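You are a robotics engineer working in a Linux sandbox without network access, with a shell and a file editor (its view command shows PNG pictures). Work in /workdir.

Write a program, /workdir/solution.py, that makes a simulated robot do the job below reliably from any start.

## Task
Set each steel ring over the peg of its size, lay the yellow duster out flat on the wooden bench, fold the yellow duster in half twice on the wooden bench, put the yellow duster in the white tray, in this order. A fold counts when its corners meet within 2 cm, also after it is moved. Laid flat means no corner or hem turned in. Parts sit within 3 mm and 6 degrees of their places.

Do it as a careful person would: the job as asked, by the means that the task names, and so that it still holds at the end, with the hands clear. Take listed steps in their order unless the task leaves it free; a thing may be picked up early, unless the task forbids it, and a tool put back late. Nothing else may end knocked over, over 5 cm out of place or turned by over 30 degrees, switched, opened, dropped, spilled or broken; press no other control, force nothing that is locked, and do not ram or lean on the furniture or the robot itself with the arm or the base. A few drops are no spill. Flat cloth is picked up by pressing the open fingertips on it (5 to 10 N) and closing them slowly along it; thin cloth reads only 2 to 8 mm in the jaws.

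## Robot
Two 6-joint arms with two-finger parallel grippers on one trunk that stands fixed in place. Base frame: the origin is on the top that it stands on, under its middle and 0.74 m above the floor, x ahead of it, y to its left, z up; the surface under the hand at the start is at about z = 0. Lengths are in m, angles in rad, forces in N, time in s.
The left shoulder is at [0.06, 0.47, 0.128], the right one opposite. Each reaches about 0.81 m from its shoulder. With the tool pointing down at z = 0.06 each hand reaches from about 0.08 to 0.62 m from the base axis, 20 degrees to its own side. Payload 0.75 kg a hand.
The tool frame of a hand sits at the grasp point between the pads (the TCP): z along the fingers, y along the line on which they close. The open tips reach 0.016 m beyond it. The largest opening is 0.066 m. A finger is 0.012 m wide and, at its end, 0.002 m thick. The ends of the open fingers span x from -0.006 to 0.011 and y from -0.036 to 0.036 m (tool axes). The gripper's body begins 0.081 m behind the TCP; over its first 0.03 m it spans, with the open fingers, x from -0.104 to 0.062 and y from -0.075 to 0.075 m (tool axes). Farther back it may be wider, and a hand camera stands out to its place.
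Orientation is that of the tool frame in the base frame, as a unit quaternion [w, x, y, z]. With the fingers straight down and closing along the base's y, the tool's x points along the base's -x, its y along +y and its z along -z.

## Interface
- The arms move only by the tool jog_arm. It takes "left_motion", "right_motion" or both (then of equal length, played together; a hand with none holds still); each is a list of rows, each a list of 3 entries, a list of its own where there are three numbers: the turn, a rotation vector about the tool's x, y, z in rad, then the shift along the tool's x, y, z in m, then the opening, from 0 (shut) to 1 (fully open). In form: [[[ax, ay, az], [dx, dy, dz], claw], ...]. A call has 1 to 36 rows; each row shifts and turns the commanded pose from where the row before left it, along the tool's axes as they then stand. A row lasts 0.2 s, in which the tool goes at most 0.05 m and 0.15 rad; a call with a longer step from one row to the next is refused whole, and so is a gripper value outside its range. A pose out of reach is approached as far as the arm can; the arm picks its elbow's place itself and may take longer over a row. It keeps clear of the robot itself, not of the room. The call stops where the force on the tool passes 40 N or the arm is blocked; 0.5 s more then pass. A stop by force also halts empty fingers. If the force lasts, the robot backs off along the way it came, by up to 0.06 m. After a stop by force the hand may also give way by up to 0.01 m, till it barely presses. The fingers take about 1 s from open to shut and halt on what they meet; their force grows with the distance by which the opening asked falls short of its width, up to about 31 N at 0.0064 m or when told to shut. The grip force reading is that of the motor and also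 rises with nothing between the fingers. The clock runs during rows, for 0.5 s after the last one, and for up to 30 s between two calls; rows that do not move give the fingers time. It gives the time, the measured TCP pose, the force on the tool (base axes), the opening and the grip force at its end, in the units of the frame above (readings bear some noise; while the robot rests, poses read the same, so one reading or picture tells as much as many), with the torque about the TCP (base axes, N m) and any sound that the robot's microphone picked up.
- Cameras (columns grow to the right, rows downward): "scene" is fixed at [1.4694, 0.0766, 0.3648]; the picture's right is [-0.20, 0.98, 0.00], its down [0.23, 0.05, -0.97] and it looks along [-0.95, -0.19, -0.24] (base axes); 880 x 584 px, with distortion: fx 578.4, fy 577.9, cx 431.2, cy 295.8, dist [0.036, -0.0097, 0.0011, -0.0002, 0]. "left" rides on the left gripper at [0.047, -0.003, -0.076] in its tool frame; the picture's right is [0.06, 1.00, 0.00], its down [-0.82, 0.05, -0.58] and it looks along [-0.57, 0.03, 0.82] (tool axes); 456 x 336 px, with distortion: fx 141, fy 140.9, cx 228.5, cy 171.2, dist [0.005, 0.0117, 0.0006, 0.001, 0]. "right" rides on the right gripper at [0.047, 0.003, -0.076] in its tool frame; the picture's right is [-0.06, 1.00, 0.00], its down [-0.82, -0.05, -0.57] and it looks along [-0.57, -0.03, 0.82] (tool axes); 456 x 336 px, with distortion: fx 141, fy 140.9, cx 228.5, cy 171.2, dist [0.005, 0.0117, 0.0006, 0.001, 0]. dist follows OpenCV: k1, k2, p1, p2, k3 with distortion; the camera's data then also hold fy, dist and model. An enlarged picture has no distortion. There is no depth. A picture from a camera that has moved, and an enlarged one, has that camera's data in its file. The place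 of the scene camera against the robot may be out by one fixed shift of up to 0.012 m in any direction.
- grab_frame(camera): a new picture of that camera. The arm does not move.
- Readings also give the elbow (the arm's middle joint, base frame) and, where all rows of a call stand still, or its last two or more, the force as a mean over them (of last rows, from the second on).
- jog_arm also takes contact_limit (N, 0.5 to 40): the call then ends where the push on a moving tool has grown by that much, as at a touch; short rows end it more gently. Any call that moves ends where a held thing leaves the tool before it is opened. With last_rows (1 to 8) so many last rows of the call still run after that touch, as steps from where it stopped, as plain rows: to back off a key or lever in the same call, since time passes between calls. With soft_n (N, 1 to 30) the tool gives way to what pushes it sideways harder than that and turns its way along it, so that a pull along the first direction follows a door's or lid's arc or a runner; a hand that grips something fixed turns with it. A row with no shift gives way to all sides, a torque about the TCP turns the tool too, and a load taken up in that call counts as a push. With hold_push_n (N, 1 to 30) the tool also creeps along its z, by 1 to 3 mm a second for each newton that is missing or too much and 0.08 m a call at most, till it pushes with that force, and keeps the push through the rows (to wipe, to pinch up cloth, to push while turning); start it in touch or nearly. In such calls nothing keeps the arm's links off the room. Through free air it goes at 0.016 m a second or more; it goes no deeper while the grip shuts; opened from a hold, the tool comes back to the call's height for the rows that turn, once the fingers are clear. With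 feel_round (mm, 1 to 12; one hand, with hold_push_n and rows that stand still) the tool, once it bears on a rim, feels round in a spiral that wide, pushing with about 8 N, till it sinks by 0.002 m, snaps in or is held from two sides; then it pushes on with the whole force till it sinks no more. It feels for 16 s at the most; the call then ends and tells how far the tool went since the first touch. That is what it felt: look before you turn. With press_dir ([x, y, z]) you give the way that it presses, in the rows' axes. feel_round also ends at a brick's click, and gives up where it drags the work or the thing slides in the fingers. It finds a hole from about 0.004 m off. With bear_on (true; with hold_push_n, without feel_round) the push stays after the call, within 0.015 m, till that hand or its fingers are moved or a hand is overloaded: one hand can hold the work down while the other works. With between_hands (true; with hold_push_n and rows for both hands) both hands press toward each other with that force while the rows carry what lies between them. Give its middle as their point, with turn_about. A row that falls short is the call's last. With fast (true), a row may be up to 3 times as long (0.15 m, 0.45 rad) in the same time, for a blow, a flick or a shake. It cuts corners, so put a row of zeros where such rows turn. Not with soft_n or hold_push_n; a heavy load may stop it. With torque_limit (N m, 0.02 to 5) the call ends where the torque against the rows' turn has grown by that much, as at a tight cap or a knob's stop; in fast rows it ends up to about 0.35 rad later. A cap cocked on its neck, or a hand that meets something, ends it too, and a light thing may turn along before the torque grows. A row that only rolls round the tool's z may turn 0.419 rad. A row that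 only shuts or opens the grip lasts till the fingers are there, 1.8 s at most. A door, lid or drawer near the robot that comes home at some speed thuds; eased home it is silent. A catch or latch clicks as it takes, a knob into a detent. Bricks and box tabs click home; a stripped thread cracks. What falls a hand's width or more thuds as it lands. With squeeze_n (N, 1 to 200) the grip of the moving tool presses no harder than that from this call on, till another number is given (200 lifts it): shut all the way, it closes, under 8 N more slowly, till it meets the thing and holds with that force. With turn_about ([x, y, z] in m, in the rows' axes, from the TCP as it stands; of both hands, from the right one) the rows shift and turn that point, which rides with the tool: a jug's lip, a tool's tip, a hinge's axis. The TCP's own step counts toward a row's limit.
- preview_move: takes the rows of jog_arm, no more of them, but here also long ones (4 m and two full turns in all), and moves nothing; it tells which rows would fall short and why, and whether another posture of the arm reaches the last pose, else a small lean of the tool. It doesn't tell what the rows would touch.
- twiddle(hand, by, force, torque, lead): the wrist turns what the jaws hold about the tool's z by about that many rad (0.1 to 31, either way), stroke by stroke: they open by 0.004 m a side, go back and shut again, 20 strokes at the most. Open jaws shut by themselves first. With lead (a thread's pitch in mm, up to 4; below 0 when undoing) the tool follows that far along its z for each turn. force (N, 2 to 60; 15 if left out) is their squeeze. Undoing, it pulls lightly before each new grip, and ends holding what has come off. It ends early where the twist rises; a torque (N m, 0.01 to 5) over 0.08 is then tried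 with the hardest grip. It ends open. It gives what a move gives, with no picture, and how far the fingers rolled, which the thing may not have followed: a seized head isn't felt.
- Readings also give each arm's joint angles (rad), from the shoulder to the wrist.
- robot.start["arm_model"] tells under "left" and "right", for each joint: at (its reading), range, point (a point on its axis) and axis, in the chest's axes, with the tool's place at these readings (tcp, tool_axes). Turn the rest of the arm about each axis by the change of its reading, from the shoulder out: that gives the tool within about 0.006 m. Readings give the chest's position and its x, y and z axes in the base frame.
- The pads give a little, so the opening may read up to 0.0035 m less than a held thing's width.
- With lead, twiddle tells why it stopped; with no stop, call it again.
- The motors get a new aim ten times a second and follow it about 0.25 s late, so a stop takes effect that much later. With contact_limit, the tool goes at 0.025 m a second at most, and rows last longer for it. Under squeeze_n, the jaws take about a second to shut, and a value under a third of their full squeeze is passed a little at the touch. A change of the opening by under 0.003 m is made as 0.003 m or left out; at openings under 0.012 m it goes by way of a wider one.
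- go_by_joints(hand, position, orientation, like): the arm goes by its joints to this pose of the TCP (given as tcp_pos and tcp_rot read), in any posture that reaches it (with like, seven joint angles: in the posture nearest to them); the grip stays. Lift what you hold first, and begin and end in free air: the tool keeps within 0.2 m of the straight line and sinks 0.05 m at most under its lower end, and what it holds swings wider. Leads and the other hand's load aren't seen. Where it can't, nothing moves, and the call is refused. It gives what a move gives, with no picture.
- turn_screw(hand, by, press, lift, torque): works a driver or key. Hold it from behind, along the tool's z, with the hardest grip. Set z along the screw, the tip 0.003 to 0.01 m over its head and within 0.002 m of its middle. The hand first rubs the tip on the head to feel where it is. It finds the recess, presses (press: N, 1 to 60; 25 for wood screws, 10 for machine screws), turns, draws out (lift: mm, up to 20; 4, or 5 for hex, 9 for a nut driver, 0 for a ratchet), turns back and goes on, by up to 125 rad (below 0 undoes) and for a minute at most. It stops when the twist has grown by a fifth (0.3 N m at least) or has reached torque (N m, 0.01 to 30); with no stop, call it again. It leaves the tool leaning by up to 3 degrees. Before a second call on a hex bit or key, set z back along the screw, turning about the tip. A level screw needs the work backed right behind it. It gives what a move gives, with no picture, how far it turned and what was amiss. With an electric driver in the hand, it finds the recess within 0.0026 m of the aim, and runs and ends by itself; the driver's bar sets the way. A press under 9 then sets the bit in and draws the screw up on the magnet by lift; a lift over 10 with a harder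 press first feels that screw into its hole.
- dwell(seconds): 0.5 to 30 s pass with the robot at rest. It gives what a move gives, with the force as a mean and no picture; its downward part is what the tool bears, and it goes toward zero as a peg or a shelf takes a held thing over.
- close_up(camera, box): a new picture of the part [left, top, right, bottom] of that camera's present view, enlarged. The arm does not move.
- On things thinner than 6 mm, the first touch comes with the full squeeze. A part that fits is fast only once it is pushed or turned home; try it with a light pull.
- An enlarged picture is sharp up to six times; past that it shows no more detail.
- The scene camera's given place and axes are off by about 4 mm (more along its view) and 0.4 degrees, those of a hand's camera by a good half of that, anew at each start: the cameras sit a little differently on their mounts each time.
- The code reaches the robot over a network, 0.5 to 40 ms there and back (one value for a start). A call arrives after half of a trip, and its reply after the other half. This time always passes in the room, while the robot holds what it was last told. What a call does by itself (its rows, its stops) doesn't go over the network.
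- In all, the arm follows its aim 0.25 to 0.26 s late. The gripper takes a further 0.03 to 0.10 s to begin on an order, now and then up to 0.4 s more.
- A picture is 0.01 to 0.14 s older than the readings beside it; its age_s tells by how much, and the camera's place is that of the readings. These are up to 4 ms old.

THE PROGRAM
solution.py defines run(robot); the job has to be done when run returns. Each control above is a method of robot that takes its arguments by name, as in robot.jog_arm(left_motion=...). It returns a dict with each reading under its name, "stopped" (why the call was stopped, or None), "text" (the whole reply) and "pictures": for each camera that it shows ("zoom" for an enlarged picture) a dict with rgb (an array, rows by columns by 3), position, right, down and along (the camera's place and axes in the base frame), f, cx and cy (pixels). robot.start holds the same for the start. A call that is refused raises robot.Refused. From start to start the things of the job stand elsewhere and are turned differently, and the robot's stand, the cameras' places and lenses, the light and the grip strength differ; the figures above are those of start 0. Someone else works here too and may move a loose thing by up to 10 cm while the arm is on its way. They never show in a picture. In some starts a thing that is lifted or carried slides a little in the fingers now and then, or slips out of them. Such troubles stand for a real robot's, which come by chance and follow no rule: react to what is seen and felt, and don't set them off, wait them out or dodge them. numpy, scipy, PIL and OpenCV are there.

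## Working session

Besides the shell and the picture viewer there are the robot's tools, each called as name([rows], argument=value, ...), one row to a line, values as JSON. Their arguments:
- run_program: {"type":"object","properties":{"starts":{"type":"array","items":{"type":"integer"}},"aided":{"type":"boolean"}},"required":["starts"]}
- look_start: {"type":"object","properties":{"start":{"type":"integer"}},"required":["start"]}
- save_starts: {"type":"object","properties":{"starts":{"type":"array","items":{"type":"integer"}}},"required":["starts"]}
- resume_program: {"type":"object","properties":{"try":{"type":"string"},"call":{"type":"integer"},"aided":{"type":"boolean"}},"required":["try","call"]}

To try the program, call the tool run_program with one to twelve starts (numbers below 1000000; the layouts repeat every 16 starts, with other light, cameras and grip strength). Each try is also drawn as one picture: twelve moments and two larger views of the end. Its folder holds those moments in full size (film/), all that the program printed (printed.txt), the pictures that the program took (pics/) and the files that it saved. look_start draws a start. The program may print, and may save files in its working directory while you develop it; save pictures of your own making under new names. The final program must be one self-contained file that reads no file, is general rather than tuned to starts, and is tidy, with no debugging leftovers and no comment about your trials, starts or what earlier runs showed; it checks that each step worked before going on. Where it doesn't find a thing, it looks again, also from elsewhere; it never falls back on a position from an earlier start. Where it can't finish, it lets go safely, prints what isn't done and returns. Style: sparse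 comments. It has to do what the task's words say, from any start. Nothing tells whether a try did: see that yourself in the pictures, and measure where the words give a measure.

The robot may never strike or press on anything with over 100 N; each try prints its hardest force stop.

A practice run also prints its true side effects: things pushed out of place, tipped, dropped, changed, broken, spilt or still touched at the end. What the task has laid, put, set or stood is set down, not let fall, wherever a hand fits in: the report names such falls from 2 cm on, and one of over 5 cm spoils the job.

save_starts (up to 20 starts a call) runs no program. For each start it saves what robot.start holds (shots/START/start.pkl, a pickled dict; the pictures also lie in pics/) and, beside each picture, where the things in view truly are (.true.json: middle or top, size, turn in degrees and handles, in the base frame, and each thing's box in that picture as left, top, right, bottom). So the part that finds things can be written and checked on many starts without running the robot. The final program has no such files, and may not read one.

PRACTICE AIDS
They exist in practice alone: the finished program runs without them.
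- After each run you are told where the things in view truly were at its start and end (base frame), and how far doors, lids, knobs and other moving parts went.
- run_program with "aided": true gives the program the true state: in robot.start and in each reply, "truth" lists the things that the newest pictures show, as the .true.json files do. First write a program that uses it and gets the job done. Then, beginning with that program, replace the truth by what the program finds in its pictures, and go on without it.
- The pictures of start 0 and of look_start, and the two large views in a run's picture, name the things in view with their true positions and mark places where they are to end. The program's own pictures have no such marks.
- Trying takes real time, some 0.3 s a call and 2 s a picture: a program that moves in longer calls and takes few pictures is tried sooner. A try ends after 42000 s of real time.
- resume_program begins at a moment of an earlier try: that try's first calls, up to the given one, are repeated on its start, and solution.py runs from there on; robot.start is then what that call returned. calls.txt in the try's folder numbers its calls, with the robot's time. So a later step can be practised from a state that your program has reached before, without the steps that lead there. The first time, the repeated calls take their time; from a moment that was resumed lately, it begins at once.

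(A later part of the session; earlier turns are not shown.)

```bash
cd /workdir; sed -n 1,330p src/cloth.py
```

```text
NEAR = 0.15
AHEAD, LEFT = level(0.0), level(np.pi / 2)
LOOKOUTS = ((0.3, 0.1), (0.55, 0.1), (0.5, 0.35), (0.4, -0.15))
HOLDS = 0.0008
RIDGE = 0.045
# By how many millimetres each corner of the flat duster may fall short: near right, far right, far left, near left.
BLUNT = (8.0, 4.5, 7.5, 8.0)
STYLES = {"plain": (0.008, [(0.0, 0.06)]), "wipe": (0.009, [(0.022, 0.003), (0.03, 0.055)]),
          "long": (0.009, [(0.04, 0.0), (0.048, 0.055)]), "topple": (0.018, [(0.015, -0.004), (0.036, -0.012), (0.04, 0.05)])}


def across(hand, corner, forward):
    """The yaw that closes the jaws along a corner's middle line and points most nearly forward."""
    yaws = heading(corner.inward) + np.array([0.5, -0.5]) * np.pi
    return max(yaws, key=lambda yaw: level(yaw) @ forward - 9 * (abs(wrap(yaw - hand.bearing(corner.tip))) > 2.6))


def tips_at(hand, point, yaw, tilt=0.0, roll=0.0, give=BOTH):
    """A pose with the lower edge of the fingertips at the point."""
    pose = hand.pose(np.array(point), yaw, tilt, TIP * UP, 0.006, roll, give)
    return moved(pose, -axes_of(pose)[:, 0] * np.clip(0.025 * pose[4], -0.005, 0.005))


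def over(hand, corner, forward, depth, lean=0.0):
    """A pose with the fingertips that far inside a corner, the outer one lower by the lean."""
    yaw = across(hand, corner, forward)
    roll = lean * np.sign(level(yaw + np.pi / 2) @ corner.inward)
    return tips_at(hand, corner.tip + depth * corner.inward, yaw, 0.0, roll, give=TILT)


def strain(hand, corner, forward):
    """How far the tool has to tilt to pinch a corner."""
    with suppress(Trouble):
        if norm((corner.tip - hand.shoulder)[:2]) > 0.21:
            return abs(over(hand, corner, forward, 0.01)[4])
    return np.pi


class Duster:
    """Lays the duster flat, folds it twice and puts it in the tray."""

    def __init__(self, body, survey, stand):
        self.body, self.survey, self.stand = body, survey, stand
        self.lane = stand[1] + 0.375
        self.spot = np.array([0.46, self.lane, 0.0])
        self.floor = {hand: 0.001 for hand in body.hands}
        self.depth = {}
        self.folds = 0
        self.smoothed = False
        self.swept = False
        self.curled = False
        self.lays = 0
        self.packets = 0
        self.failures = 0
        self.targets = None
        self.hung_by = None
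        self.held = None
        self.tray = None
        self.done = False

    def run(self):
        for _ in range(90):
            try:
                self.step(self.overview())
                self.failures = 0
            except Trouble as trouble:
                self.failures += 1
                pass  # PRINT
                log('TROUBLE', trouble)  # dev
                self.let_go()
            if self.done:
                return

    def step(self, sheet):
        size = sides(sheet.frame())
        dev_sheet(self, sheet)  # dev
        if sheet.area > 0.9 and size.min() > 0.27 and self.failures < 2:
            self.folds = 0
            self.smooth(sheet)
        elif self.folds == 1 and size[0] < 0.19 and size[1] < 0.33 and sheet.area > 0.36 and self.failures < 2:
            self.second_fold(sheet)
        elif self.folds == 2 and size.max() < 0.21 and sheet.area > 0.17 and self.failures < 2:
            if self.in_tray(sheet.outline, 0.03).any():
                self.check(sheet)
            else:
                self.tidy(sheet)
        else:
            self.spread(sheet)

    def smooth(self, sheet):
        """Irons blunt corners, turns the duster over if they stay blunt, and folds it once it lies flat."""
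        left, right = self.body.hands
        corners = self.measure(sheet)
        slack = max(0, self.lays - 3)
        blunt = [index for index, corner in enumerate(corners) if corner.flaw > BLUNT[index] + 1.2 * slack]
        straight = (sheet.area > 0.955 - 0.007 * slack and sides(corners).min() > 0.283 - 0.002 * slack
                    and max(sheet.hem(side).max() for side in range(4)) < 0.009 + 0.0015 * slack)
        if not self.smoothed:
            # The far right corner ends up hidden at the bottom, where one that has been bent turns under.
            self.curled, self.smoothed = 1 in blunt, True
            worth = [index for index in blunt if not self.curled or corners[index].flaw > 13]
            for index in worth:
                self.iron((right, left)[index // 2], corners[index])
            if worth:
                return
        if blunt or self.curled or not straight:
            self.lay_again(corners[2], corners[1], 0.004)
        else:
            self.first_fold(sheet, corners)

    def ground(self, points):
        """Height of what lies under the duster there: the bench, the red board, or the rings on their stand."""
        x, y = np.moveaxis(points[..., :2] - self.stand[:2], -1, 0)
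        return np.select([(y > 0.21) | ((x < -0.07) & (y > -0.07)), y > 0.075], [0.0, BOARD], PEG_TOP)

    def look(self, spot, distance):
        hand = self.body.left
        pose = hand.pose(spot, -np.pi / 2, 0.0, eye(distance, 0.13), give=BOTH)
        self.bring(hand, pose, 0.1, grip=JAW, hold=1)
        return self.body.picture(hand, spot, 0.75 / distance)

    def bring(self, hand, pose, height, **options):
        """Travels with one hand; the other gets out of the way unless it holds the duster."""
        if self.body.other(hand).grip > 0.1:
            self.part()
            self.body.alone(hand, pose, height, **options)
        else:
            self.body.travel({hand: pose}, height, **options)

    def part(self):
        """Draws the right hand off sideways where the two stand too close to turn."""
        left, right = self.body.hands
        gap = at(right.aim - left.aim, 0.0)
        if norm(gap) < 0.2:
            lifted = moved(right.aim, 0.02 * unit(gap) + max(0.0, 0.08 - right.aim[2]) * UP)
            self.body.move({right: [lifted, moved(lifted, -0.22 * LEFT)]})

    def overview(self):
        DEV['tag'] = f'over{self.folds}'  # dev
        for spot in (self.spot, *(at(place, 0.0) for place in LOOKOUTS)):
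            with suppress(Trouble):
                for distance in ((0.5, 0.44, 0.32)[self.folds], 0.5, 0.53):
                    sheet = Sheet(self.look(spot, distance), spot, 0.3, 0.002 + 0.002 * self.folds)
                    spot = self.spot = sheet.middle
                    if sheet.whole:
                        break
                return sheet
        raise Trouble("the duster is not to be seen")

    def inspect(self, guesses):
        """Looks straight down on {hand: corner}; gives (hand, sheet, corner) for each that shows."""
        body, found = self.body, []
        poses = {hand: hand.pose(guess.tip, -hand.sign * np.pi / 2, spot=eye(0.2, 0.05), give=BOTH) for hand, guess in guesses.items()}
        for hand, guess in guesses.items():
            other = body.other(hand)
            body.travel({hand: poses[hand], other: moved(poses[other], 0.07 * other.sign * LEFT)}, grip=JAW, hold=1)
            DEV['tag'] = f'inspect{self.folds}'  # dev
            centre = guess.tip + 0.03 * guess.inward
            sheet = Sheet(body.picture(hand, centre, 2.0), centre, 0.1, 0.002 + 0.002 * self.folds)
            found.append((hand, sheet, sheet.square(guess)))
        return [sighting for sighting in found if sighting[2]]

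    def measure(self, sheet):
        """The four corners by a close look at each; the two views of them also tell the arms' errors."""
        left, right = self.body.hands
        rough, marks, flaws = sheet.squared(), {}, {}
        for indices in ({right: 1, left: 2}, {right: 0, left: 3}):
            for hand, close, corner in self.inspect({hand: rough[index] for hand, index in indices.items()}):
                index = indices[hand]
                marks[index], flaws[index] = Mark(np.r_[at(corner.tip, sheet.z), 0.0], sheet.z, 0.001), corner.flaw
                self.survey.add(close.view, marks[index], at(corner.tip, sheet.z))
                if rough[index].flaw < 99:
                    self.survey.add(sheet.view, marks[index], at(rough[index].tip, sheet.z))
        self.survey.solve()
        corners = [Corner(marks[index].place, guess.edges, flaws[index]) if index in marks else Corner(guess.tip, guess.edges, 99.0)
                   for index, guess in enumerate(rough)]
        dev_measure(self, sheet, rough, corners)  # dev
        return corners

    def follow(self, legs, **options):
        """Moves the hands that hold the duster along a list of {hand: pose}."""
        for _ in range(3):
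            if self.body.move({hand: [leg[hand] for leg in legs] for hand in legs[0]}, **options):
                return
            if self.body.stopped:
                break
            nearest = np.argmin([sum(norm((hand.now - pose)[:3]) for hand, pose in leg.items()) for leg in legs])
            legs = legs[nearest + 1:] or legs[-1:]
        raise Trouble("the duster slipped or an arm was held up")

    def sags(self):
        return {hand: np.clip(hand.aim[2] - hand.now[2], -0.005, 0.02) for hand in self.body.hands}

    def let_go(self):
        """Clears the empty hands away, lowers what the others hold and opens them."""
        body = self.body
        holding = [hand for hand in body.hands if hand.grip < 0.1]
        middle = np.mean([hand.tips for hand in holding or body.hands], 0)
        if holding and middle[2] > 0.075:
            with suppress(Trouble):
                for hand in set(body.hands) - set(holding):
                    body.travel({hand: hand.rest})
            shift = at(np.clip(middle[:2] - [0.7 * middle[2], 0], [0.2, self.lane - 0.1], [0.42, self.lane + 0.15]) - middle[:2], 0.0)
            with suppress(Trouble):
                self.follow([{hand: tips_at(hand, at(hand.tips + shift, 0.04), hand.aim[3], min(0.3, hand.aim[4])) for hand in holding}])
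            self.spot = at(middle + shift, 0.0) + 0.08 * AHEAD
        with suppress(Trouble):
            if holding:
                body.move({hand: hand.aim for hand in holding}, grip=0.03)
            for hand in body.hands:
                body.rise(hand, 0.08)
            self.part()
            if body.right.aim[1] > -0.3:
                body.travel({body.right: body.right.rest}, grip=JAW)

    def take(self, corners, forward, opening=0.033, aside=0.0):
        """Looks closely at {hand: corner} and pinches each, or the place that far along its edge."""
        body, seen, places = self.body, dict(corners), {}
        for attempt in range(3):
            looks = {}
            for hand, corner in corners.items():
                place = corner.beside(forward[hand], aside)
                centre = (place.tip + corner.tip) / 2 + 0.015 * place.inward
                looks[hand] = centre, hand.pose(centre, across(hand, place, forward[hand]), spot=eye(0.19 + aside, 0.17 + aside), give=BOTH)
            if len(looks) == 1:
                self.bring(hand, looks[hand][1], 0.09, grip=JAW, hold=1)
            else:
                body.travel({hand: pose for hand, (centre, pose) in looks.items()}, grip=JAW, hold=1)
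            for hand, corner in corners.items():
                DEV['tag'] = f"take {DEV['step']}"  # dev
                sheet = Sheet(body.picture(hand, looks[hand][0], 2.0), corner.beside(forward[hand], aside).tip, 0.12)
                seen[hand] = sheet.near(corner.tip, 0.045) or sheet.foremost(corner)
                if seen[hand] is None:
                    raise Trouble("a corner of the duster is not where it was")
                dev_tip(hand, corner, seen[hand])  # dev
                places[hand] = sheet.beside(seen[hand], forward[hand], aside)
            self.pinch({hand: places[hand] for hand in corners}, forward, opening, opening - 0.004, 0.0013, 6.5 + 1.5 * attempt)
            corners = {hand: seen[hand] for hand in corners if hand.width < HOLDS}
            if not corners:
                return seen
            opening += 0.004
        body.move({hand: hand.aim for hand in corners}, grip=0.03)
        raise Trouble("the duster cannot be pinched there")

    def press(self, poses, opening, layers, push):
        """Sets the open fingertips down at {hand: pose} until they push that hard."""
        body = self.body
        body.ease({hand: moved(pose, (0.008 + 0.003 * layers) * UP) for hand, pose in poses.items()}, 0.003, grip=opening)
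        body.move({hand: moved(hand.aim, (pose[2] + 0.001 * layers + self.floor[hand] - hand.now[2]) * UP)
                   for hand, pose in poses.items()}, speed=0.04)
        for _ in range(6):
            light = [hand for hand in poses if hand.force[2] < push]
            if light:
                body.move({hand: moved(hand.aim, -(push + 2.0 - max(2.0, hand.force[2])) / 2700 * UP) for hand in light})
        DEV['info'] = {hand: f'off {((hand.now - pose)[:3] * 1000).round(1)} roll {(hand.now - pose)[5] * 1000:.0f}/{pose[5] * 1000:.0f} tilt {pose[4]:.2f} F {hand.force[2]}' for hand, pose in poses.items()}  # dev

    def stroke(self, paths, openings):
        """Works the jaws slowly while the hands, from where they press, move as {hand: poses} do."""
        tracks = {hand: [(hand.aim + pose - path[0], opening / JAW) for pose, opening in zip(path, openings)]
                  for hand, path in paths.items()}
        if not self.body.play({hand: track[1:] + 2 * track[-1:] for hand, track in tracks.items()}):
            self.body.move({hand: hand.aim for hand in paths}, grip=openings[-1])

    def pinch(self, corners, forward, opening, depth, step, push):
        """Pushes the duster's edge up with the outer finger, which stands a step lower, shuts that far inside, and lifts."""
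        openings = np.linspace(opening, 0.0, int(opening / 0.006) + 2)
        paths = {hand: [over(hand, corner, forward[hand], np.interp(width, (0, opening), (depth, opening / 2 - 0.004)), lean=step / max(width, 0.028))
                        for width in openings] for hand, corner in corners.items()}
        self.press({hand: path[0] for hand, path in paths.items()}, opening, 1 + 2 * self.folds, push)
        for hand, path in paths.items():
            self.depth[hand] = 0.65 * opening
            if not self.folds:
                self.floor[hand] = np.clip(hand.now[2] - path[0][2] - 0.0003, self.floor[hand] - 0.006, self.floor[hand] + 0.002)
        self.stroke(paths, openings)
        self.body.move({hand: [moved(hand.aim, 0.016 * UP + 0.004 * corner.inward), moved(hand.aim, 0.05 * UP + 0.025 * corner.inward)]
                        for hand, corner in corners.items()}, speed=0.1)
        for hand in paths: dev_pinch(self.body, hand, opening, f'step {step * 1000:.1f} ' + DEV['info'][hand])  # dev

    def gather(self, hand, point, yaw, opening):
        """Pinches up what lies under the open fingers."""
        pose = tips_at(hand, point, yaw, give=TILT)
        self.body.alone(hand, moved(pose, 0.06 * UP), 0.1)
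        self.press({hand: pose}, opening, 4, 8.0 * (point[2] < PEG_TOP))
        self.stroke({hand: [pose] * 11}, np.linspace(opening, 0.0, 11))
        self.body.shift(hand, 0.06 * UP, speed=0.08)
        dev_pinch(self.body, hand, opening, DEV['info'][hand])  # dev
        if hand.width < HOLDS:
            raise Trouble("the duster cannot be pinched there")

    def set_down(self, poses, outward, style):
        """Lowers what the hands hold to just over {hand: pose}, opens them and tips the raised edge over outward."""
        body = self.body
        lift, legs = STYLES[style]
        poses = {hand: moved(pose, (lift + self.floor[hand]) * UP - 0.55 * lift * outward[hand]) for hand, pose in poses.items()}
        self.follow([{hand: moved(pose, 0.012 * UP) for hand, pose in poses.items()}], speed=0.12)
        self.follow([{hand: moved(pose, (hand.aim - hand.now)[:3]) for hand, pose in poses.items()}], speed=0.08)
        dev_down(body, poses)  # dev
        body.move({hand: hand.aim for hand in poses}, grip=0.014 + max(hand.width for hand in poses))
        legs = [{hand: moved(hand.aim, run * outward[hand] + rise * UP) for hand in poses} for run, rise in legs]
        body.move({hand: [leg[hand] for leg in legs] for hand in poses}, speed=0.08)

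    def iron(self, hand, corner):
        """Pins the duster with one finger, skims the other out over a corner and presses its tip flat."""
        DEV['step'] = 'iron'  # dev
        steps = [(width, -0.035) for width in np.linspace(0.012, 0.055, 7)]
        for width in (0.058, 0.063):
            steps += 2 * [(width, -0.035)] + 3 * [(width, 0.06)]
        pin = np.clip(corner.flaw / 500 + 0.018, 0.068, 0.09)
        path = [over(hand, corner, level(hand.bearing(corner.tip)), pin - width / 2, lean) for width, lean in steps]
        self.bring(hand, moved(path[0], 0.04 * UP), 0.07, grip=steps[0][0])
        self.press({hand: path[0]}, steps[0][0], 1 + 2 * self.folds, 5.0)
        self.stroke({hand: path}, [width for width, lean in steps])
        log('IRON', hand.side, (corner.tip[:2] * 1000).round(), round(corner.flaw), DEV['info'][hand], hand.force, 'roll', round(hand.now[5], 3), round(path[-1][5], 3))  # dev
        dev_tamp(self.body, hand, corner)  # dev
        self.body.shift(hand, 0.05 * UP, speed=0.1)

    def spread(self, sheet):
        left, right = self.body.hands
        folded, self.folds = self.folds, 0
        if folded:
            self.lays = 0
        pairs, free = [], [corner for corner in sheet.corners if not self.ground(corner.tip)]
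        limit = 6.5 if self.held else 4.8
        for ours, theirs in permutations(free, 2):
            hem, length = unit(ours.tip - theirs.tip), norm(ours.tip - theirs.tip)
            facing = min((theirs.edges @ hem).max(), (ours.edges @ -hem).max())
            again = self.held and max(norm(ours.tip - self.held[0]), norm(theirs.tip - self.held[1])) < 0.06
            if 0.24 < length < 0.31 and hem[1] > -0.1 and facing > 0.9 and max(ours.flaw, theirs.flaw) < limit and not again:
```

```bash
cd /workdir; sed -n 330,640p src/cloth.py
```

```text
            if 0.24 < length < 0.31 and hem[1] > -0.1 and facing > 0.9 and max(ours.flaw, theirs.flaw) < limit and not again:
                cost = ours.flaw + theirs.flaw + 100 * max(0.0, SIDE - 0.005 - length) + 2 * (1 - hem[1]) - 4 * (ours.tip + theirs.tip)[0]
                if (max(strain(left, ours, -hem), strain(right, theirs, hem)) < 0.6
                        and room(left.balls(over(left, ours, -hem, 0.03)), right.balls(over(right, theirs, hem, 0.03))) > 0.01):
                    pairs.append((cost, ours, theirs))
        self.held = None
        if pairs and self.failures < 2 and not folded:
            self.lay_again(*min(pairs, key=lambda pair: pair[0])[1:], 0.055)
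            return
        hung_by, self.hung_by = self.hung_by, None
        toward = level(left.bearing(sheet.middle))
        corners = [corner for corner in free if strain(left, corner, toward) < 0.5 and corner.flaw < 9]
        if not corners or folded or self.failures % 3 == 2 or self.in_tray(sheet.outline, 0.03).any():
            self.shake_out(sheet)
            return

        def cost(corner):
            reach = max(0.0, norm(corner.tip - left.shoulder) - 0.42)
            return corner.flaw + 30 * reach - (15 * norm(corner.tip - sheet.middle) if hung_by is None else 70 * norm(corner.tip - hung_by))

        corner = min(corners, key=cost)
        DEV['step'] = 'first'  # dev
        aside = corner.flaw < 4 and sheet.area > 0.36 and not self.failures
        self.take({left: corner}, {left: toward}, *((0.042, 0.05) if aside else (0.036,)))
        self.trail(left)
        self.open_up()

    def lay_again(self, ours, theirs, slack):
        left, right = self.body.hands
        hem = unit(ours.tip - theirs.tip)
        DEV['step'] = 'pair'  # dev
        seen = self.take({left: ours, right: theirs}, {left: -hem, right: hem})
        self.lay_out(norm(seen[left].tip - seen[right].tip) + slack)

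    def shake_out(self, sheet):
        """Hangs the duster up by its middle, so that a corner comes to show."""
        point = sheet.deepest(self.ground)
        hand = self.body.left if norm((point - self.body.left.shoulder)[:2]) < 0.62 else self.body.right
        DEV['step'] = 'middle'  # dev
        self.gather(hand, point, hand.bearing(point), 0.055)
        if self.in_tray(sheet.outline, 0.03).any():
            self.follow([{hand: tips_at(hand, at(point, 0.33), hand.aim[3])}])
        self.trail(hand)
        self.let_go()

    def open_up(self):
        """Takes the corner that trails from the left hand, then its neighbour, and lays the duster out."""
        body, (left, right) = self.body, self.body.hands
        DEV['step'], DEV['tag'] = 'trail', 'trail'  # dev
        spot = at(left.tips, 0.0) - 0.32 * LEFT
        body.travel({right: right.pose(spot, np.pi / 2, 0.0, eye(0.33, 0.1), give=BOTH)}, grip=JAW)
        sheet = Sheet(body.picture(right, spot, 1.8), spot, 0.24)
        dev_cloth('trail')  # dev
        corner = min(sheet.corners, key=lambda corner: corner.flaw - 70 * norm(corner.tip - left.tips), default=None)
        if corner is None or norm(corner.tip - left.tips) < 0.27 or strain(right, corner, level(0.5)) > 0.6:
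            log('SHORT')  # dev
            self.let_go()
            return
        corner = self.take({right: corner}, {right: level(0.5)})[right]
        self.hung_by = None
        width = min(0.375, norm(corner.tip - left.tips) - 0.012)
        yaw = np.clip(right.aim[3], -0.3, 0.8)
        self.drape(width, min(0.26, SIDE ** 2 / (width + 0.03) - 0.011), {left: (-1.2, -1.57), right: (yaw, yaw)})
        body.move({left: left.aim}, grip=0.03)

        DEV['step'], DEV['tag'] = 'apex', 'apex'  # dev
        spot = self.spot = np.array([0.3, self.lane, 0.0])
        sheet = Sheet(self.look(spot, 0.42), spot, 0.25)
        dev_cloth('apex')  # dev
        held = at(right.tips, 0.0)
        corners = [corner for corner in sheet.corners if 0.19 < norm(corner.tip - held) < 0.3 and corner.tip[0] > NEAR + 0.09]
        corner = min(corners, key=lambda corner: corner.flaw - 30 * corner.tip[0], default=None)
        if corner is None:
            raise Trouble("no second corner shows")
        corner = self.take({left: corner}, {left: unit(held - corner.tip)})[left]
        self.lay_out(norm(corner.tip - held) + 0.073)

    def trail(self, hand):
        """Lets the duster hang from one hand and draws it out on the bench, so that a corner trails."""
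        yaw = -hand.sign * np.pi / 2
        start = hand.tips
        path = [((start[0] + 0.27) / 2, start[1], 0.2, 0.3), (0.27, -0.11 * hand.sign, 0.425, 1.0), (0.26, -0.125 * hand.sign, 0.4, 1.0),
                (0.25, 0.02 * hand.sign, 0.34, 0.7), (0.25, 0.2 * hand.sign, 0.19, 0.5), (0.25, 0.38 * hand.sign, 0.04, 0.4)]
        if hand is self.body.right:
            path = path[:3] + [(0.25, 0.0, 0.2, 0.5), (0.25, -0.1, 0.04, 0.3)]
        self.follow([{hand: tips_at(hand, point[:3], yaw, point[3])} for point in path], speed=0.2)
        self.hung_by = at(hand.tips, 0.0)
        self.spot = self.hung_by - 0.13 * hand.sign * LEFT

    def drape(self, width, length, yaws):
        """Hangs the duster between the hands and draws it down on the bench toward the robot."""
        def both(x, z, share, tilt):
            return {hand: tips_at(hand, (x, self.lane + hand.sign * width / 2, z + sags[hand] * (1 - share) * x / start),
                                  np.interp(share, (0, 1), yaws[hand]), tilt * abs(np.sin(yaws[hand][0]))) for hand in yaws}

        knee = NEAR + length - 0.07
        start, sags = knee + 0.24, dict.fromkeys(yaws, 0.0)
        middle = np.mean([hand.tips[0] for hand in yaws])
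        self.follow([both((middle + 0.35) / 2, 0.16, 0, 0.3), both(knee + 0.05, length + 0.06, 0, 0.7),
                     both(start, length + 0.05, 0, 0.9)], hold=1)
        dev_hang(self.body)  # dev
        sags = self.sags()
        self.follow([both(start - 0.01, length + 0.013, 0, 0.9), both(knee + 0.06, length - 0.018, 0, 0.75), both(knee, length - 0.047, 0.15, 0.65),
                     both((knee + NEAR) / 2 + 0.01, length / 2 - 0.005, 0.55, 0.4), both(NEAR + 0.025, 0.035, 1, 0.1)], speed=0.15)

    def lay_out(self, hem):
        """Lays the duster out from two corners with at most that much hem between them."""
        left, right = self.body.hands
        inset = sum(self.depth.values()) / np.sqrt(2)
        width = min(SIDE - 0.002, hem) - inset
        self.drape(width, SIDE - 0.007, {left: (-1.15, -2.3), right: (1.15, 2.3)})
        corners = {hand: Corner((NEAR, self.lane + hand.sign * (width + inset) / 2), [AHEAD, -hand.sign * LEFT]) for hand in (left, right)}
        self.set_down({hand: tips_at(hand, corner.tip + self.depth[hand] * corner.inward, across(hand, corner, -hand.sign * LEFT))
                       for hand, corner in corners.items()},
                      {hand: -corner.inward for hand, corner in corners.items()}, "topple")
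        self.spot = np.array([NEAR + SIDE / 2, self.lane, 0.0])
        self.lays, self.smoothed, self.held = self.lays + 1, False, (corners[left].tip, corners[right].tip)
        for hand, sheet, corner in self.inspect(corners)[::-1]:
            dev_cloth('laid')  # dev
            self.iron(hand, corner)

    def first_fold(self, sheet, corners):
        """Pinches up a ridge across the middle, lifts it until both halves hang, and draws them down with the fold leading."""
        body, (left, right) = self.body, self.body.hands
        DEV['step'] = 'fold1'  # dev
        self.crease({left: halving(sheet, corners, 2), right: halving(sheet, corners, 0)})
        middle, half = at(left.tips + right.tips, 0.0) / 2, at(left.tips - right.tips, 0.0) / 2
        end, swing = np.array([0.41, max(0.1, self.lane - 0.02), 0.0]), np.pi / 2 - heading(half)
        length, yaws = (SIDE - RIDGE) / 2 + 0.009, {hand: hand.aim[3] for hand in body.hands}
        sags = dict.fromkeys(yaws, 0.0)

        def both(point, z, share=1.0):
            return {hand: hand.pose(at(point + hand.sign * turn(share * swing * UP) @ half, z + sags[hand] * (z > 0.02)),
                                    yaw + share * swing, 0.0, TIP * UP, 0.01, give=ROLL) for hand, yaw in yaws.items()}

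        self.follow([both(middle, length + 0.04, 0.0), both(end - 0.275 * AHEAD, length + 0.04)], speed=0.12, hold=2)
        dev_hang(self.body)  # dev
        sags = self.sags()
        self.follow([both(end - run * AHEAD, z) for run, z in ((0.265, length + 0.011), (0.2, length + 0.002), (0.125, length - 0.007),
                                                               (0.08, length - 0.028), (0.02, 0.042))], speed=0.12)
        self.set_down(both(end, 0.001), dict.fromkeys(yaws, AHEAD), "topple")
        self.folds, self.held, self.spot = 1, None, end - 0.07 * AHEAD

    def crease(self, places):
        """Pinches up a ridge between {hand: place}."""
        body, (left, right) = self.body, self.body.hands
        yaws = {hand: heading(hand.sign * (places[right] - places[left])) for hand in places}
        poses = {hand: tips_at(hand, place, yaws[hand], 0.0, 0.009 * np.sin(yaws[hand] - hand.bearing(place)), TILT) for hand, place in places.items()}
        body.travel({hand: moved(pose, 0.04 * UP) for hand, pose in poses.items()}, grip=RIDGE)
        self.press(poses, RIDGE, 1, 8.0)
        self.stroke({hand: [pose] * 12 for hand, pose in poses.items()}, np.linspace(RIDGE, 0.0, 12))
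        body.move({hand: moved(hand.aim, 0.06 * UP) for hand in poses}, speed=0.08)
        for hand in places: dev_pinch(self.body, hand, RIDGE, DEV['info'][hand])  # dev
        if min(left.width, right.width) < HOLDS:
            raise Trouble("the duster cannot be pinched there")

    def closely(self, guess, yaw, aside=0.0, z=0.0):
        """The sheet round a corner of the folded duster, and that corner, as the left hand sees them from close by."""
        hand, centre = self.body.left, guess.tip + 0.03 * guess.inward + aside * level(yaw)
        self.bring(hand, hand.pose(centre, yaw, spot=eye(0.2 + aside, 0.12), give=BOTH), 0.1, grip=JAW, hold=1)
        DEV['tag'] = f"take {DEV['step']}"  # dev
        sheet = Sheet(self.body.picture(hand, centre, 2.0), centre, 0.1 + aside, z + 0.002 + 0.0015 * self.folds)
        corner = sheet.square(guess)
        if corner is None:
            raise Trouble("a corner of the duster is not where it was")
        return sheet, corner

    def second_fold(self, sheet):
        """Takes the strip's left end by the middle of its hem and lays it on the right end, corner on corner."""
        body, hand = self.body, self.body.left
        corners = self.measure(sheet)
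        excess = np.r_[sides(corners) - 2 * [SIDE / 2 + 0.001, SIDE + 0.004], corners[0].flaw / 1000, corners[3].flaw / 1000]
        if excess.max() > self.leeway():
            log('REJECT strip', excess * 1000)  # dev
            self.packets += 1
            self.spread(sheet)
            return
        DEV['step'] = 'fold2'; variant()  # dev
        target, forward = corners[0], unit(corners[2].tip - corners[3].tip)
        close, corner = self.closely(corners[3], heading(forward), 0.03)
        place = close.beside(corner, forward, 0.075)
        self.arch(hand, place, forward)
        self.pinch({hand: place}, {hand: forward}, V['open2'], V['open2'] - 0.0045, 0.0018, 8.0)
        self.depth[hand] = V['open2'] - 0.0105
        if hand.width < 0.0026 - 0.001 * self.failures:
            self.set_down({hand: over(hand, place, forward, self.depth[hand])}, {hand: -place.inward}, "long")
            raise Trouble("both layers of the duster could not be pinched")
        start = hand.aim

        def landing():
            way = unit(target.tip - corner.tip)
            mirror = np.eye(3) - 2 * np.outer(way, way)
            hem = Corner(target.tip + mirror @ (place.tip - corner.tip), place.edges @ mirror)
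            return over(hand, hem, forward, self.depth[hand]), -hem.inward

        def arc(*legs):
            poses = [(start + (landing()[0] - start) * share, z) for share, z in legs]
            self.follow([{hand: tips_at(hand, at(pose, z), pose[3])} for pose, z in poses], speed=0.14, hold=1)

        arc((0.12, 0.105), (0.37, 0.135), (0.6, 0.12))
        DEV['tag'] = 'mid back'; body.picture(hand, corner.tip + 0.03 * corner.inward, 1.5); dev_packet('mid'); DEV['tag'] = 'mid fold2'  # dev
        centre = target.tip + 0.03 * target.inward
        seen = Sheet(body.picture(hand, centre, 1.8), centre, 0.09, 0.0035).square(target)
        log('TARGET', None if seen is None else (((seen.tip - target.tip) * 1000).round(1), round(seen.flaw)), 'place', ((place.tip - corner.tip) * 1000).round(1), 'tips', target.tip, corner.tip)  # dev
        target = seen or target
        arc((0.8, 0.078), (0.91, 0.052))
        pose, outward = landing()
        self.set_down({hand: moved(pose, 0.004 * UP)}, {hand: outward}, V['down2'])
        self.targets = [target, Corner(corners[1].tip + target.tip - corners[0].tip, corners[1].edges)]
        self.folds, self.packets, self.spot = 2, self.packets + 1, target.tip + 0.1 * target.inward
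        self.swept = self.smoothed = False

    def arch(self, hand, place, forward):
        """Pinches up the upper hem and lets it go: left arched, it does not slide up the finger at the next pinch."""
        openings = np.linspace(V['open1'], 0.0, 8)
        path = [over(hand, place, forward, V['pin1'] - width / 2) for width in openings]
        self.press({hand: path[0]}, openings[0], 3, 7.0)
        self.stroke({hand: path}, openings)
        self.body.shift(hand, 0.012 * UP, speed=0.06)
        dev_pinch(self.body, hand, openings[0], 'arch ' + DEV['info'][hand])  # dev
        self.body.move({hand: hand.aim}, grip=0.016)
        self.body.shift(hand, 0.03 * UP, speed=0.1)
        DEV['tag'] = 'arched'; self.body.picture(hand, place.tip + 0.02 * place.inward, 1.8)  # dev

    def leeway(self):
        """How far a fold may look out of true; after several that were, a poorer one has to do."""
        return 0.0105 + 0.004 * max(0, self.packets - 3) ** 2

    def tidy(self, sheet):
        """Smooths the packet's open corner, and stows it if its corners meet; else it has to be folded anew."""
        hand, corners = self.body.left, sheet.squared()
        DEV['step'] = 'tidy'  # dev
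        close, corner = self.closely(corners[0], hand.bearing(corners[0].tip))
        stagger = close.stagger(corner)
        beyond = [(target.tip - seen.tip) @ target.edges.T for target, seen in zip(self.targets, (corner, corners[1]))]
        excess = np.r_[stagger, corner.flaw / 700, beyond[0], 0.6 * beyond[1], 1.4 * (sides(corners) - SIDE / 2)]
        dev_excess(self, corner, excess, 'ironed' if self.smoothed else 'laid')  # dev
        if stagger[0] > 0.03 and not self.swept:
            self.swept = True
            self.sweep(hand, self.targets[0].beside(AHEAD, 0.035))
        elif not self.smoothed:
            self.smoothed = True
            self.iron(hand, corner)
        elif excess.max() < self.leeway():
            self.stow(corners[2])
        else:
            log('REJECT packet')  # dev
            self.spread(sheet)

    def sweep(self, hand, place):
        """Brushes a lip that lies folded back on the packet out over its edge."""
        poses = [moved(over(hand, place, AHEAD, depth), (z + self.floor[hand]) * UP) for depth, z in ((0.085, 0.008), (-0.012, 0.008), (-0.02, 0.06))]
        self.bring(hand, moved(poses[0], 0.05 * UP), 0.07, grip=0.012)
        self.body.ease({hand: poses[0]}, 0.003)
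        self.body.move({hand: [moved(pose, (hand.aim - hand.now)[:3]) for pose in poses[1:]]}, speed=0.07)
        log('SWEEP')  # dev

    def check(self, sheet):
        """Done if the packet lies within the tray and its corners still meet."""
        self.see_tray()
        DEV['step'] = 'check'  # dev
        guess = sheet.squared()[0]
        close, corner = self.closely(guess, self.body.left.bearing(guess.tip), z=0.003)
        excess = np.r_[close.stagger(corner), corner.flaw / 700]
        dev_excess(self, corner, excess, 'stowed')  # dev
        self.done = self.in_tray(sheet.outline, 0.008).all() and excess.max() < self.leeway() + 0.004
        if not self.done:
            log('REJECT tray')  # dev
            self.spread(sheet)

    def in_tray(self, points, margin):
        if self.tray is None:
            return np.zeros(len(points), bool)
        return abs((points - self.tray[:3]) @ turn(self.tray[3] * UP)).max(1) < TRAY + margin

    def see_tray(self):
        DEV['tag'] = 'tray'  # dev
        for place in ((0.55, self.lane + 0.25), (0.45, 0.42), (0.55, 0.1)):
            spot = at(place, 0.0)
            self.tray = find_tray(self.look(spot, 0.42), spot, 0.3)
            if self.tray is not None:
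                return
        raise Trouble("the tray is not to be seen")

    def stow(self, guess):
        """Shuts the jaws across the packet's closed corner and tows it along the bench and in over a corner of the tray."""
        hand, yaw = self.body.left, heading(-guess.inward)
        self.see_tray()
        DEV['step'] = 'stow'  # dev
        corner = self.closely(guess, yaw)[1]
        pose = tips_at(hand, corner.tip + (corner.flaw / 1000 + 0.028) * corner.inward, yaw, give=TILT)
        self.press({hand: pose}, JAW, 5, 5.0)
        self.stroke({hand: [pose] * 15}, np.linspace(JAW, 0.0, 15))
        self.body.shift(hand, 0.022 * UP, speed=0.08)
        dev_pinch(self.body, hand, JAW, DEV['info'][hand]); dev_packet('up')  # dev
        if hand.width < HOLDS:
            raise Trouble("the duster cannot be pinched there")
        middle, point = self.tray[:3], at(hand.tips, 0.0)
        way = level(self.tray[3] + np.pi / 4 + np.pi / 2 * np.round((heading(middle - point) - self.tray[3] - np.pi / 4) / (np.pi / 2)))
        tail, legs = point + 0.12 * corner.inward, []
        while (run := (point - middle) @ way) < 0.055:
            axis = heading(point - tail)
            point = point + 0.02 * level(axis + np.clip(wrap(heading(middle + (run + 0.06) * way - point) - axis), -0.8, 0.8))
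            tail = point + 0.12 * unit(tail - point)
            z = np.interp(run, (-0.27, -0.21, -0.06, 0.05), (0.027, 0.052, 0.052, 0.028)) + self.floor[hand]
            legs.append({hand: tips_at(hand, at(point, z), heading(point - tail))})
        self.follow(legs, speed=0.11)
        self.set_down({hand: tips_at(hand, middle + 0.085 * way, heading(way))}, {hand: way}, "plain")
        self.spot = middle
```

```bash
cd /workdir; cat exp/mock.py; cat exp/sub.py; cat exp/off.py; cat exp/util.py; cat exp/seq.py; cat build.sh
```

```text
"""Kinematic stand-in with a crude renderer for smoke tests: python3 exp/mock.py START"""
import sys, os, pickle, json, numpy as np, importlib.util, cv2
from scipy.spatial.transform import Rotation as Rot
class Refused(Exception): pass
NM={'eight':8,'twelve':12,'sixteen':16,'twenty':20,'twenty-four':24,'thirty':30}
OD=dict(zip((30,24,20,16,12,8),(.0534,.0473,.0423,.0373,.0322,.0272))); PP=dict(zip((30,24,20,16,12,8),(0,.0611,.1167,.1673,.2128,.2533)))
class Robot:
    Refused=Refused
    def __init__(s,n):
        s.start=pickle.load(open(f'/workdir/shots/{n%16}/start.pkl','rb')); T={}
        for c in ('scene','left','right'):
            d=json.load(open(f'/workdir/shots/{n%16}/pics/000_{c}.true.json'))
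            for t in (d if isinstance(d,list) else d.get('things',d)): T[t['name']]=t
        T.setdefault('ring stand',dict(name='ring stand',centre=[.53,-.3,.02]))
        s.start['truth']=list(T.values()); s.t=0; s.calls=0; s.pics=0; s.T=T
        s.rings={NM[t['name'].split()[0]]:t for t in T.values() if 'setting ring' in t['name']}; s.sy=[t for t in T.values() if 'ring stand' in t['name']][0]['centre'][1]
        s.p={h:np.array(s.start[h+'_tcp_pos']) for h in('left','right')}; s.R={}; s.w={h:.066 for h in s.p}; s.held={}; s.m={}
        for h in s.p:
            w,x,y,z=s.start[h+'_tcp_rot']; R=s.R[h]=Rot.from_quat([x,y,z,w]).as_matrix(); c=s.start['pictures'][h]
            s.m[h]=((c['position']-s.p[h])@R,R.T@np.c_[c['right'],c['down'],c['along']])
        s.cloth=np.array([t for t in T.values() if 'yellow duster' in t['name']][0]['own_corners'])
        s.state=0; s.was={h:False for h in s.p}; s.tray=np.array(T.get('duster tray',dict(centre=[.595,s.sy+.65]))['centre'][:2])
        c=s.cloth.mean(0); s.cloth=c+np.array([[-.09,.04,0],[0,-.08,0],[.07,0,0],[.02,.09,0]])
    def cloth_step(s):
        shut={h:s.w[h]<.005 and h not in s.held for h in s.p}; L,R=[s.p[h]+.016*s.R[h][:,2] for h in s.p]; y=s.sy+.375; a=.1445; st=s.state
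        opened=s.was['left'] and not shut['left']; s.was=shut; P=None
        if st==0 and shut['left'] and L[1]>.36 and L[2]<.08: P=[L[:2],L[:2]+[-.06,-.3],L[:2]+[0,-.37],L[:2]+[.07,-.3]]
        elif st==1 and opened: P=[R[:2]-[0,.02],[.37,y+.01],L[:2]]
        elif st==2 and opened: P=[[.15,y-.1],[.36,y-a],[.36,y+a],[.18,y+.1]]
        elif st==3 and opened: P=[[.15,y-a],[.439,y-a],[.439,y+a],[.15,y+a]]
        elif st==4 and opened: m=max(.1,y-.02); P=[[.265,m-a],[.41,m-a],[.41,m+a],[.265,m+a]]
        elif st==5 and opened and L[1]<s.sy+.35: m=max(.1,y-.02); P=[[.265,m-a],[.41,m-a],[.41,m],[.265,m]]
        elif st==6 and opened: P=s.tray+np.array([[-1,-1],[1,-1],[1,1],[-1,1]])*.072
        if P is not None: s.state+=1; s.cloth=np.c_[np.array(P),np.zeros(len(P))]
    def reply(s,**k):
        s.cloth_step()
        r={a:b for a,b in s.start.items() if a!='pictures'}; r.update(time=s.t,stopped=None,text='',pictures={})
        for h in s.p:
            q=Rot.from_matrix(s.R[h]).as_quat(); r[h+'_tcp_pos']=s.p[h].tolist(); r[h+'_tcp_rot']=[q[3],*q[:3]]; r[h+'_width']=max(s.w[h],OD[s.held[h][0]]-.001 if h in s.held else .0035)
            r[h+'_force']=[0,0,12. if s.p[h][2]<.0175 and not s.held else 0]
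        r.update(k); s.calls+=1; return r
    def jog_arm(s,left_motion=None,right_motion=None,**o):
        if left_motion and right_motion: assert len(left_motion)==len(right_motion)
        k=3 if o.get('fast') else 1; json.dumps([left_motion,right_motion,o])
        for h,m in (('left',left_motion),('right',right_motion)):
            if not m: continue
            assert 1<=len(m)<=36; n=len(m)
            for a,d,g in m:
                assert np.linalg.norm(d)<=.05*k and 0<=g<=1 and np.linalg.norm(a)<=.15*k,(a,d,g)
                s.p[h]=s.p[h]+s.R[h]@d; s.R[h]=s.R[h]@Rot.from_rotvec(a).as_matrix(); s.w[h]=g*.066
                w=s.p[h]-.2*s.R[h][:,2]-[.06,.47 if h=='left' else -.47,.128]
                if np.linalg.norm(w)>.607: print('FAR',h,s.p[h].round(3),np.linalg.norm(w).round(3),round(s.t,1))
                if h in s.held:
                    b,l=s.held[h]; c=s.p[h]+s.R[h]@l
                    if s.w[h]>OD[b]: del s.held[h]; c[2]=.0333 if c[2]>.025 else .007
                    s.rings[b]['centre']=c.tolist()
                else:
                    for b,t in s.rings.items():
                        l=(t['centre']-s.p[h])@s.R[h]
                        if s.w[h]<OD[b] and np.linalg.norm(l-[0,0,.01])<.012: s.held[h]=(b,l)
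        s.t+=n*.2+.5; return s.reply()
    def go_by_joints(s,**k):
        json.dumps(k); h=k["hand"]; w,x,y,z=k["orientation"]; s.p[h]=np.array(k["position"]); s.R[h]=Rot.from_quat([x,y,z,w]).as_matrix(); return s.reply()
    def dwell(s,seconds): s.t+=seconds; return s.reply()
    def close_up(s,camera,box):
        c=s.start['pictures'][camera]; H,W=c['rgb'].shape[:2]; assert 0<=box[0]<box[2]<=W and 0<=box[1]<box[3]<=H,box
        s.pics+=1
        if camera=='scene': return dict(pictures={'zoom':c},text='',stopped=None,truth=s.reply()['truth'])
        k=W/(box[2]-box[0]); f=c['f']*k; m=(np.array([c['cx'],c['cy']])-box[:2])*k; pos=s.p[camera]+s.R[camera]@s.m[camera][0]; R=s.R[camera]@s.m[camera][1]
        im=np.zeros((H,W,3),np.uint8); im[:]=(180,135,95); a=np.linspace(0,6.283,48); C=np.c_[np.cos(a),np.sin(a),0*a]
        def poly(P,col,hull=False):
            q=(np.array(P)-pos)@R
            if q[:,2].min()<.02:
                q=np.array([p for a,b in zip(q,np.roll(q,-1,0)) for p in ([a] if a[2]>=.02 else [])+([a+(b-a)*(.02-a[2])/(b[2]-a[2])] if (a[2]-.02)*(b[2]-.02)<0 else [])])
                if len(q)<3: return
            u=((f*q[:,:2]/q[:,2:]+m)*16).astype(np.int32); cv2.fillPoly(im,[cv2.convexHull(u) if hull else u],col,cv2.LINE_AA,4)
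        for x in np.arange(.365,.69,.033): poly([[x,s.sy-.035,.01],[x+.034,s.sy-.035,.01],[x+.034,s.sy+.195,.01],[x,s.sy+.195,.01]],(130,75,78)); poly([[x,s.sy-.03,.026],[x+.034,s.sy-.03,.026],[x+.034,s.sy+.03,.026],[x,s.sy+.03,.026]],(200,140,85))
        for q in np.ndindex(4,4): poly(np.c_[s.tray-.11+(np.array([[0,0],[1,0],[1,1],[0,1]])+q)*.055,[.022]*4],(230,228,225))
        poly(s.cloth*[1,1,0],(215,185,50),True)
        for b in OD: p=np.array([.41+PP[b],s.sy,0]); r=b/2000-.0005; poly(np.r_[p+C*r+[0,0,.0263],p+C*r+[0,0,.0415]],(70,70,72),True)
        for b,t in sorted(s.rings.items(),key=lambda x:x[1]['centre'][2]):
            p=np.array(t['centre'])+[0,0,.007]; poly(p+C*(OD[b]/2-.0004),(225,225,228)); poly(p+C*(b/2000+.0004),(90,70,60))
        im=np.clip(im+np.random.normal(0,2,im.shape),0,255).astype(np.uint8)
        return dict(text='',stopped=None,truth=s.reply()['truth'],pictures={'zoom':dict(rgb=im,position=pos.tolist(),right=R[:,0],down=R[:,1],along=R[:,2],f=f,cx=m[0],cy=m[1])})
if __name__=='__main__':
    import time
    for n in map(int,sys.argv[1:]):
        d=f'/tmp/mock/000_start{n}'; os.system(f'rm -rf {d}'); os.makedirs(d); os.chdir(d); t0=time.time()
        sp=importlib.util.spec_from_file_location('sol','/workdir/solution.py'); m=importlib.util.module_from_spec(sp); sp.loader.exec_module(m)
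        r=Robot(n); getattr(m,'DEV',{})['once']=1; m.run(r); print(n,'time',round(r.t),'calls',r.calls,'pics',r.pics,'cpu',round(time.time()-t0),'rings',len(r.rings),'cloth state',r.state)
def sub(path, old, new, n=1):
    s=open(path).read(); assert s.count(old)==n,(path,old,s.count(old)); open(path,'w').write(s.replace(old,new))
def between(path, a, b, new):
    s=open(path).read(); i=s.index(a); j=s.index(b,i) if b else len(s); open(path,'w').write(s[:i]+new+s[j:])
C,S,H,R,K,D=[f'/workdir/src/{n}.py' for n in ('core','see','sheet','rings','cloth','dev')]
"""offline helpers: exec(open('/workdir/exp/off.py').read())"""
import sys,time,os,pickle,json; sys.path.insert(0,'/workdir/exp')
from util import *
def log(*a): pass
exec(open('/workdir/src/core.py').read()+open('/workdir/src/see.py').read()+open('/workdir/src/sheet.py').read())
NM={'eight':8,'twelve':12,'sixteen':16,'twenty':20,'twenty-four':24,'thirty':30}
def truth(e): return {NM[t['name'].split()[0]]:t for t in e['truth'] or [] if 'setting ring' in t['name']}
def thing(e,name): return ([t for t in e['truth'] or [] if name in t['name']]+[None])[0]
def hands(s):
    st=pickle.load(open(f'/workdir/shots/{s%16}/start.pkl','rb')); return {k:Hand(k,st) for k in ('left','right')}
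def view(e,H):
    h=H[e['cam']]; h.read(e['read'])
    if 'errors' in e: h.errors=e['errors']
    return View(pic(e),h)
def dot(im,v,p,c=(0,255,0),r=3):
    for u in v.project(np.atleast_2d(p)): cv2.circle(im,(int(u[0]),int(u[1])),r,c,-1)
def drawn(v,s,scale=1):
    im=cv2.resize(v.rgb,None,fx=scale,fy=scale)
    cv2.polylines(im,[(v.project(s.outline)*scale).astype(np.int32)],True,(255,0,255),1)
    for c in s.corners:
        u=(v.project(c.tip)*scale).astype(int); w=(v.project(c.tip+c.inward*.02)*scale).astype(int); cv2.line(im,tuple(map(int,u)),tuple(map(int,w)),(0,0,255),2); cv2.putText(im,f'{c.flaw:.1f}',tuple(map(int,u)),0,.6,(0,0,0),2)
    return im
def middle_of(v): return v.ground(np.array(v.rgb.shape[1::-1])/2.,0.)
np.set_printoptions(precision=4,suppress=True,linewidth=200)
import pickle, cv2, numpy as np, sys, glob, os
from PIL import Image, ImageDraw
def load(run):
    if not run.startswith('/'): run='/workdir/runs/'+run
    L=[]
    with open(run+'/log.pkl','rb') as f:
        while True:
            try: e=pickle.load(f)
            except Exception: break
            L.append(e)
    return L
def pic(e):
    return dict(e['pic'],rgb=cv2.imdecode(np.frombuffer(e['png'],np.uint8),1))
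def grid(items,out='/tmp/a.png',cols=6,w=300,aspect=0.7):
    if os.path.exists(out): os.remove(out)
    h=int(w*aspect); m=Image.new('RGB',(w*cols,h*((len(items)+cols-1)//cols)))
    for k,it in enumerate(items):
        if it is None: continue
        rgb,t=it; i=Image.fromarray(rgb); s=min(w/i.width,h/i.height); i=i.resize((int(i.width*s),int(i.height*s)),Image.LANCZOS); ImageDraw.Draw(i).text((3,3),t,fill=(0,255,0)); m.paste(i,(k%cols*w,k//cols*h))
    m.save(out)
if __name__=='__main__':
    # util.py cols w tagregex runs...
    import re
    cols,w,rx=int(sys.argv[1]),int(sys.argv[2]),sys.argv[3]; items=[]
    for r in sys.argv[4:]:
        r=os.path.basename(r.rstrip('/'))
        row=[(pic(e)['rgb'],f"{r.split('start')[-1]}:{e['n']} {e['tag']}") for e in load(r) if re.search(rx,e['tag']+'#'+str(e['n'])+'#'+e['cam'])]
        items+=row+([None]*(-len(row)%cols) if len(row)>cols//2 else [])
    grid(items,cols=cols,w=w)
import sys,re,ast,numpy as np
for run in sys.argv[1:]:
    out=[]
    for l in open(run+'/log.txt'):
        if l.startswith('SEATED'): out.append('S%d'%(l.split('}')[0].count(',')+1 if '{' in l else 0))
        if l.startswith('SHEET'): cur=re.match(r'SHEET t=(\d+) folds (\d)',l)
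        if l.startswith('DUSTER sheet'):
            c=np.array(ast.literal_eval(re.search(r'own (\[\[.*?\]\])',l).group(1))); D=np.linalg.norm(c[:,None]-c,axis=2)
            f=int(cur.group(2)); x='' if not f else '{%d}'%D.max() if f==2 else '{%d,%d}'%tuple(np.sort(D[np.triu_indices(4,1)])[:2])
            out.append(f"{l.split()[3][1:]}{x}")
        if l.startswith('PINCH'): out.append(dict(first='q',trail='t',apex='a',pair='p',middle='m',fold1='F',fold2='G',stow='S',again='A')[l.split()[1]]+('!' if 'FAIL' in l else '')+(l.split()[-2] if l.split()[1] in('fold2','stow') else ''))
        if l.startswith('IRON'): out.append('i')
        if l.startswith('SHORT'): out.append('short')
        if l.startswith('TROUBLE') and out: out.append('<'+' '.join(l.split()[1:])[-14:]+'>')
        if l.startswith('DONE'): out.append('DONE@%d\n     '%float(l.split()[2]))
    s=' '.join(out); s=re.sub(r'(p|F) \1(?=[ \n])',r'\1',s); s=re.sub(r'(<[^>]*> )\1+',lambda m:m.group(1)+'x%d '%(len(m.group(0))//len(m.group(1))),s); s=re.sub(r'(?<=\bi) (?=i)','',s).replace('q t a','qta')
    print(run.split('start')[-1],s)
#!/bin/sh
# build.sh MAIN
cd /workdir && cat src/core.py src/dev.py src/see.py src/sheet.py src/rings.py src/cloth.py $1 > solution.py
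```

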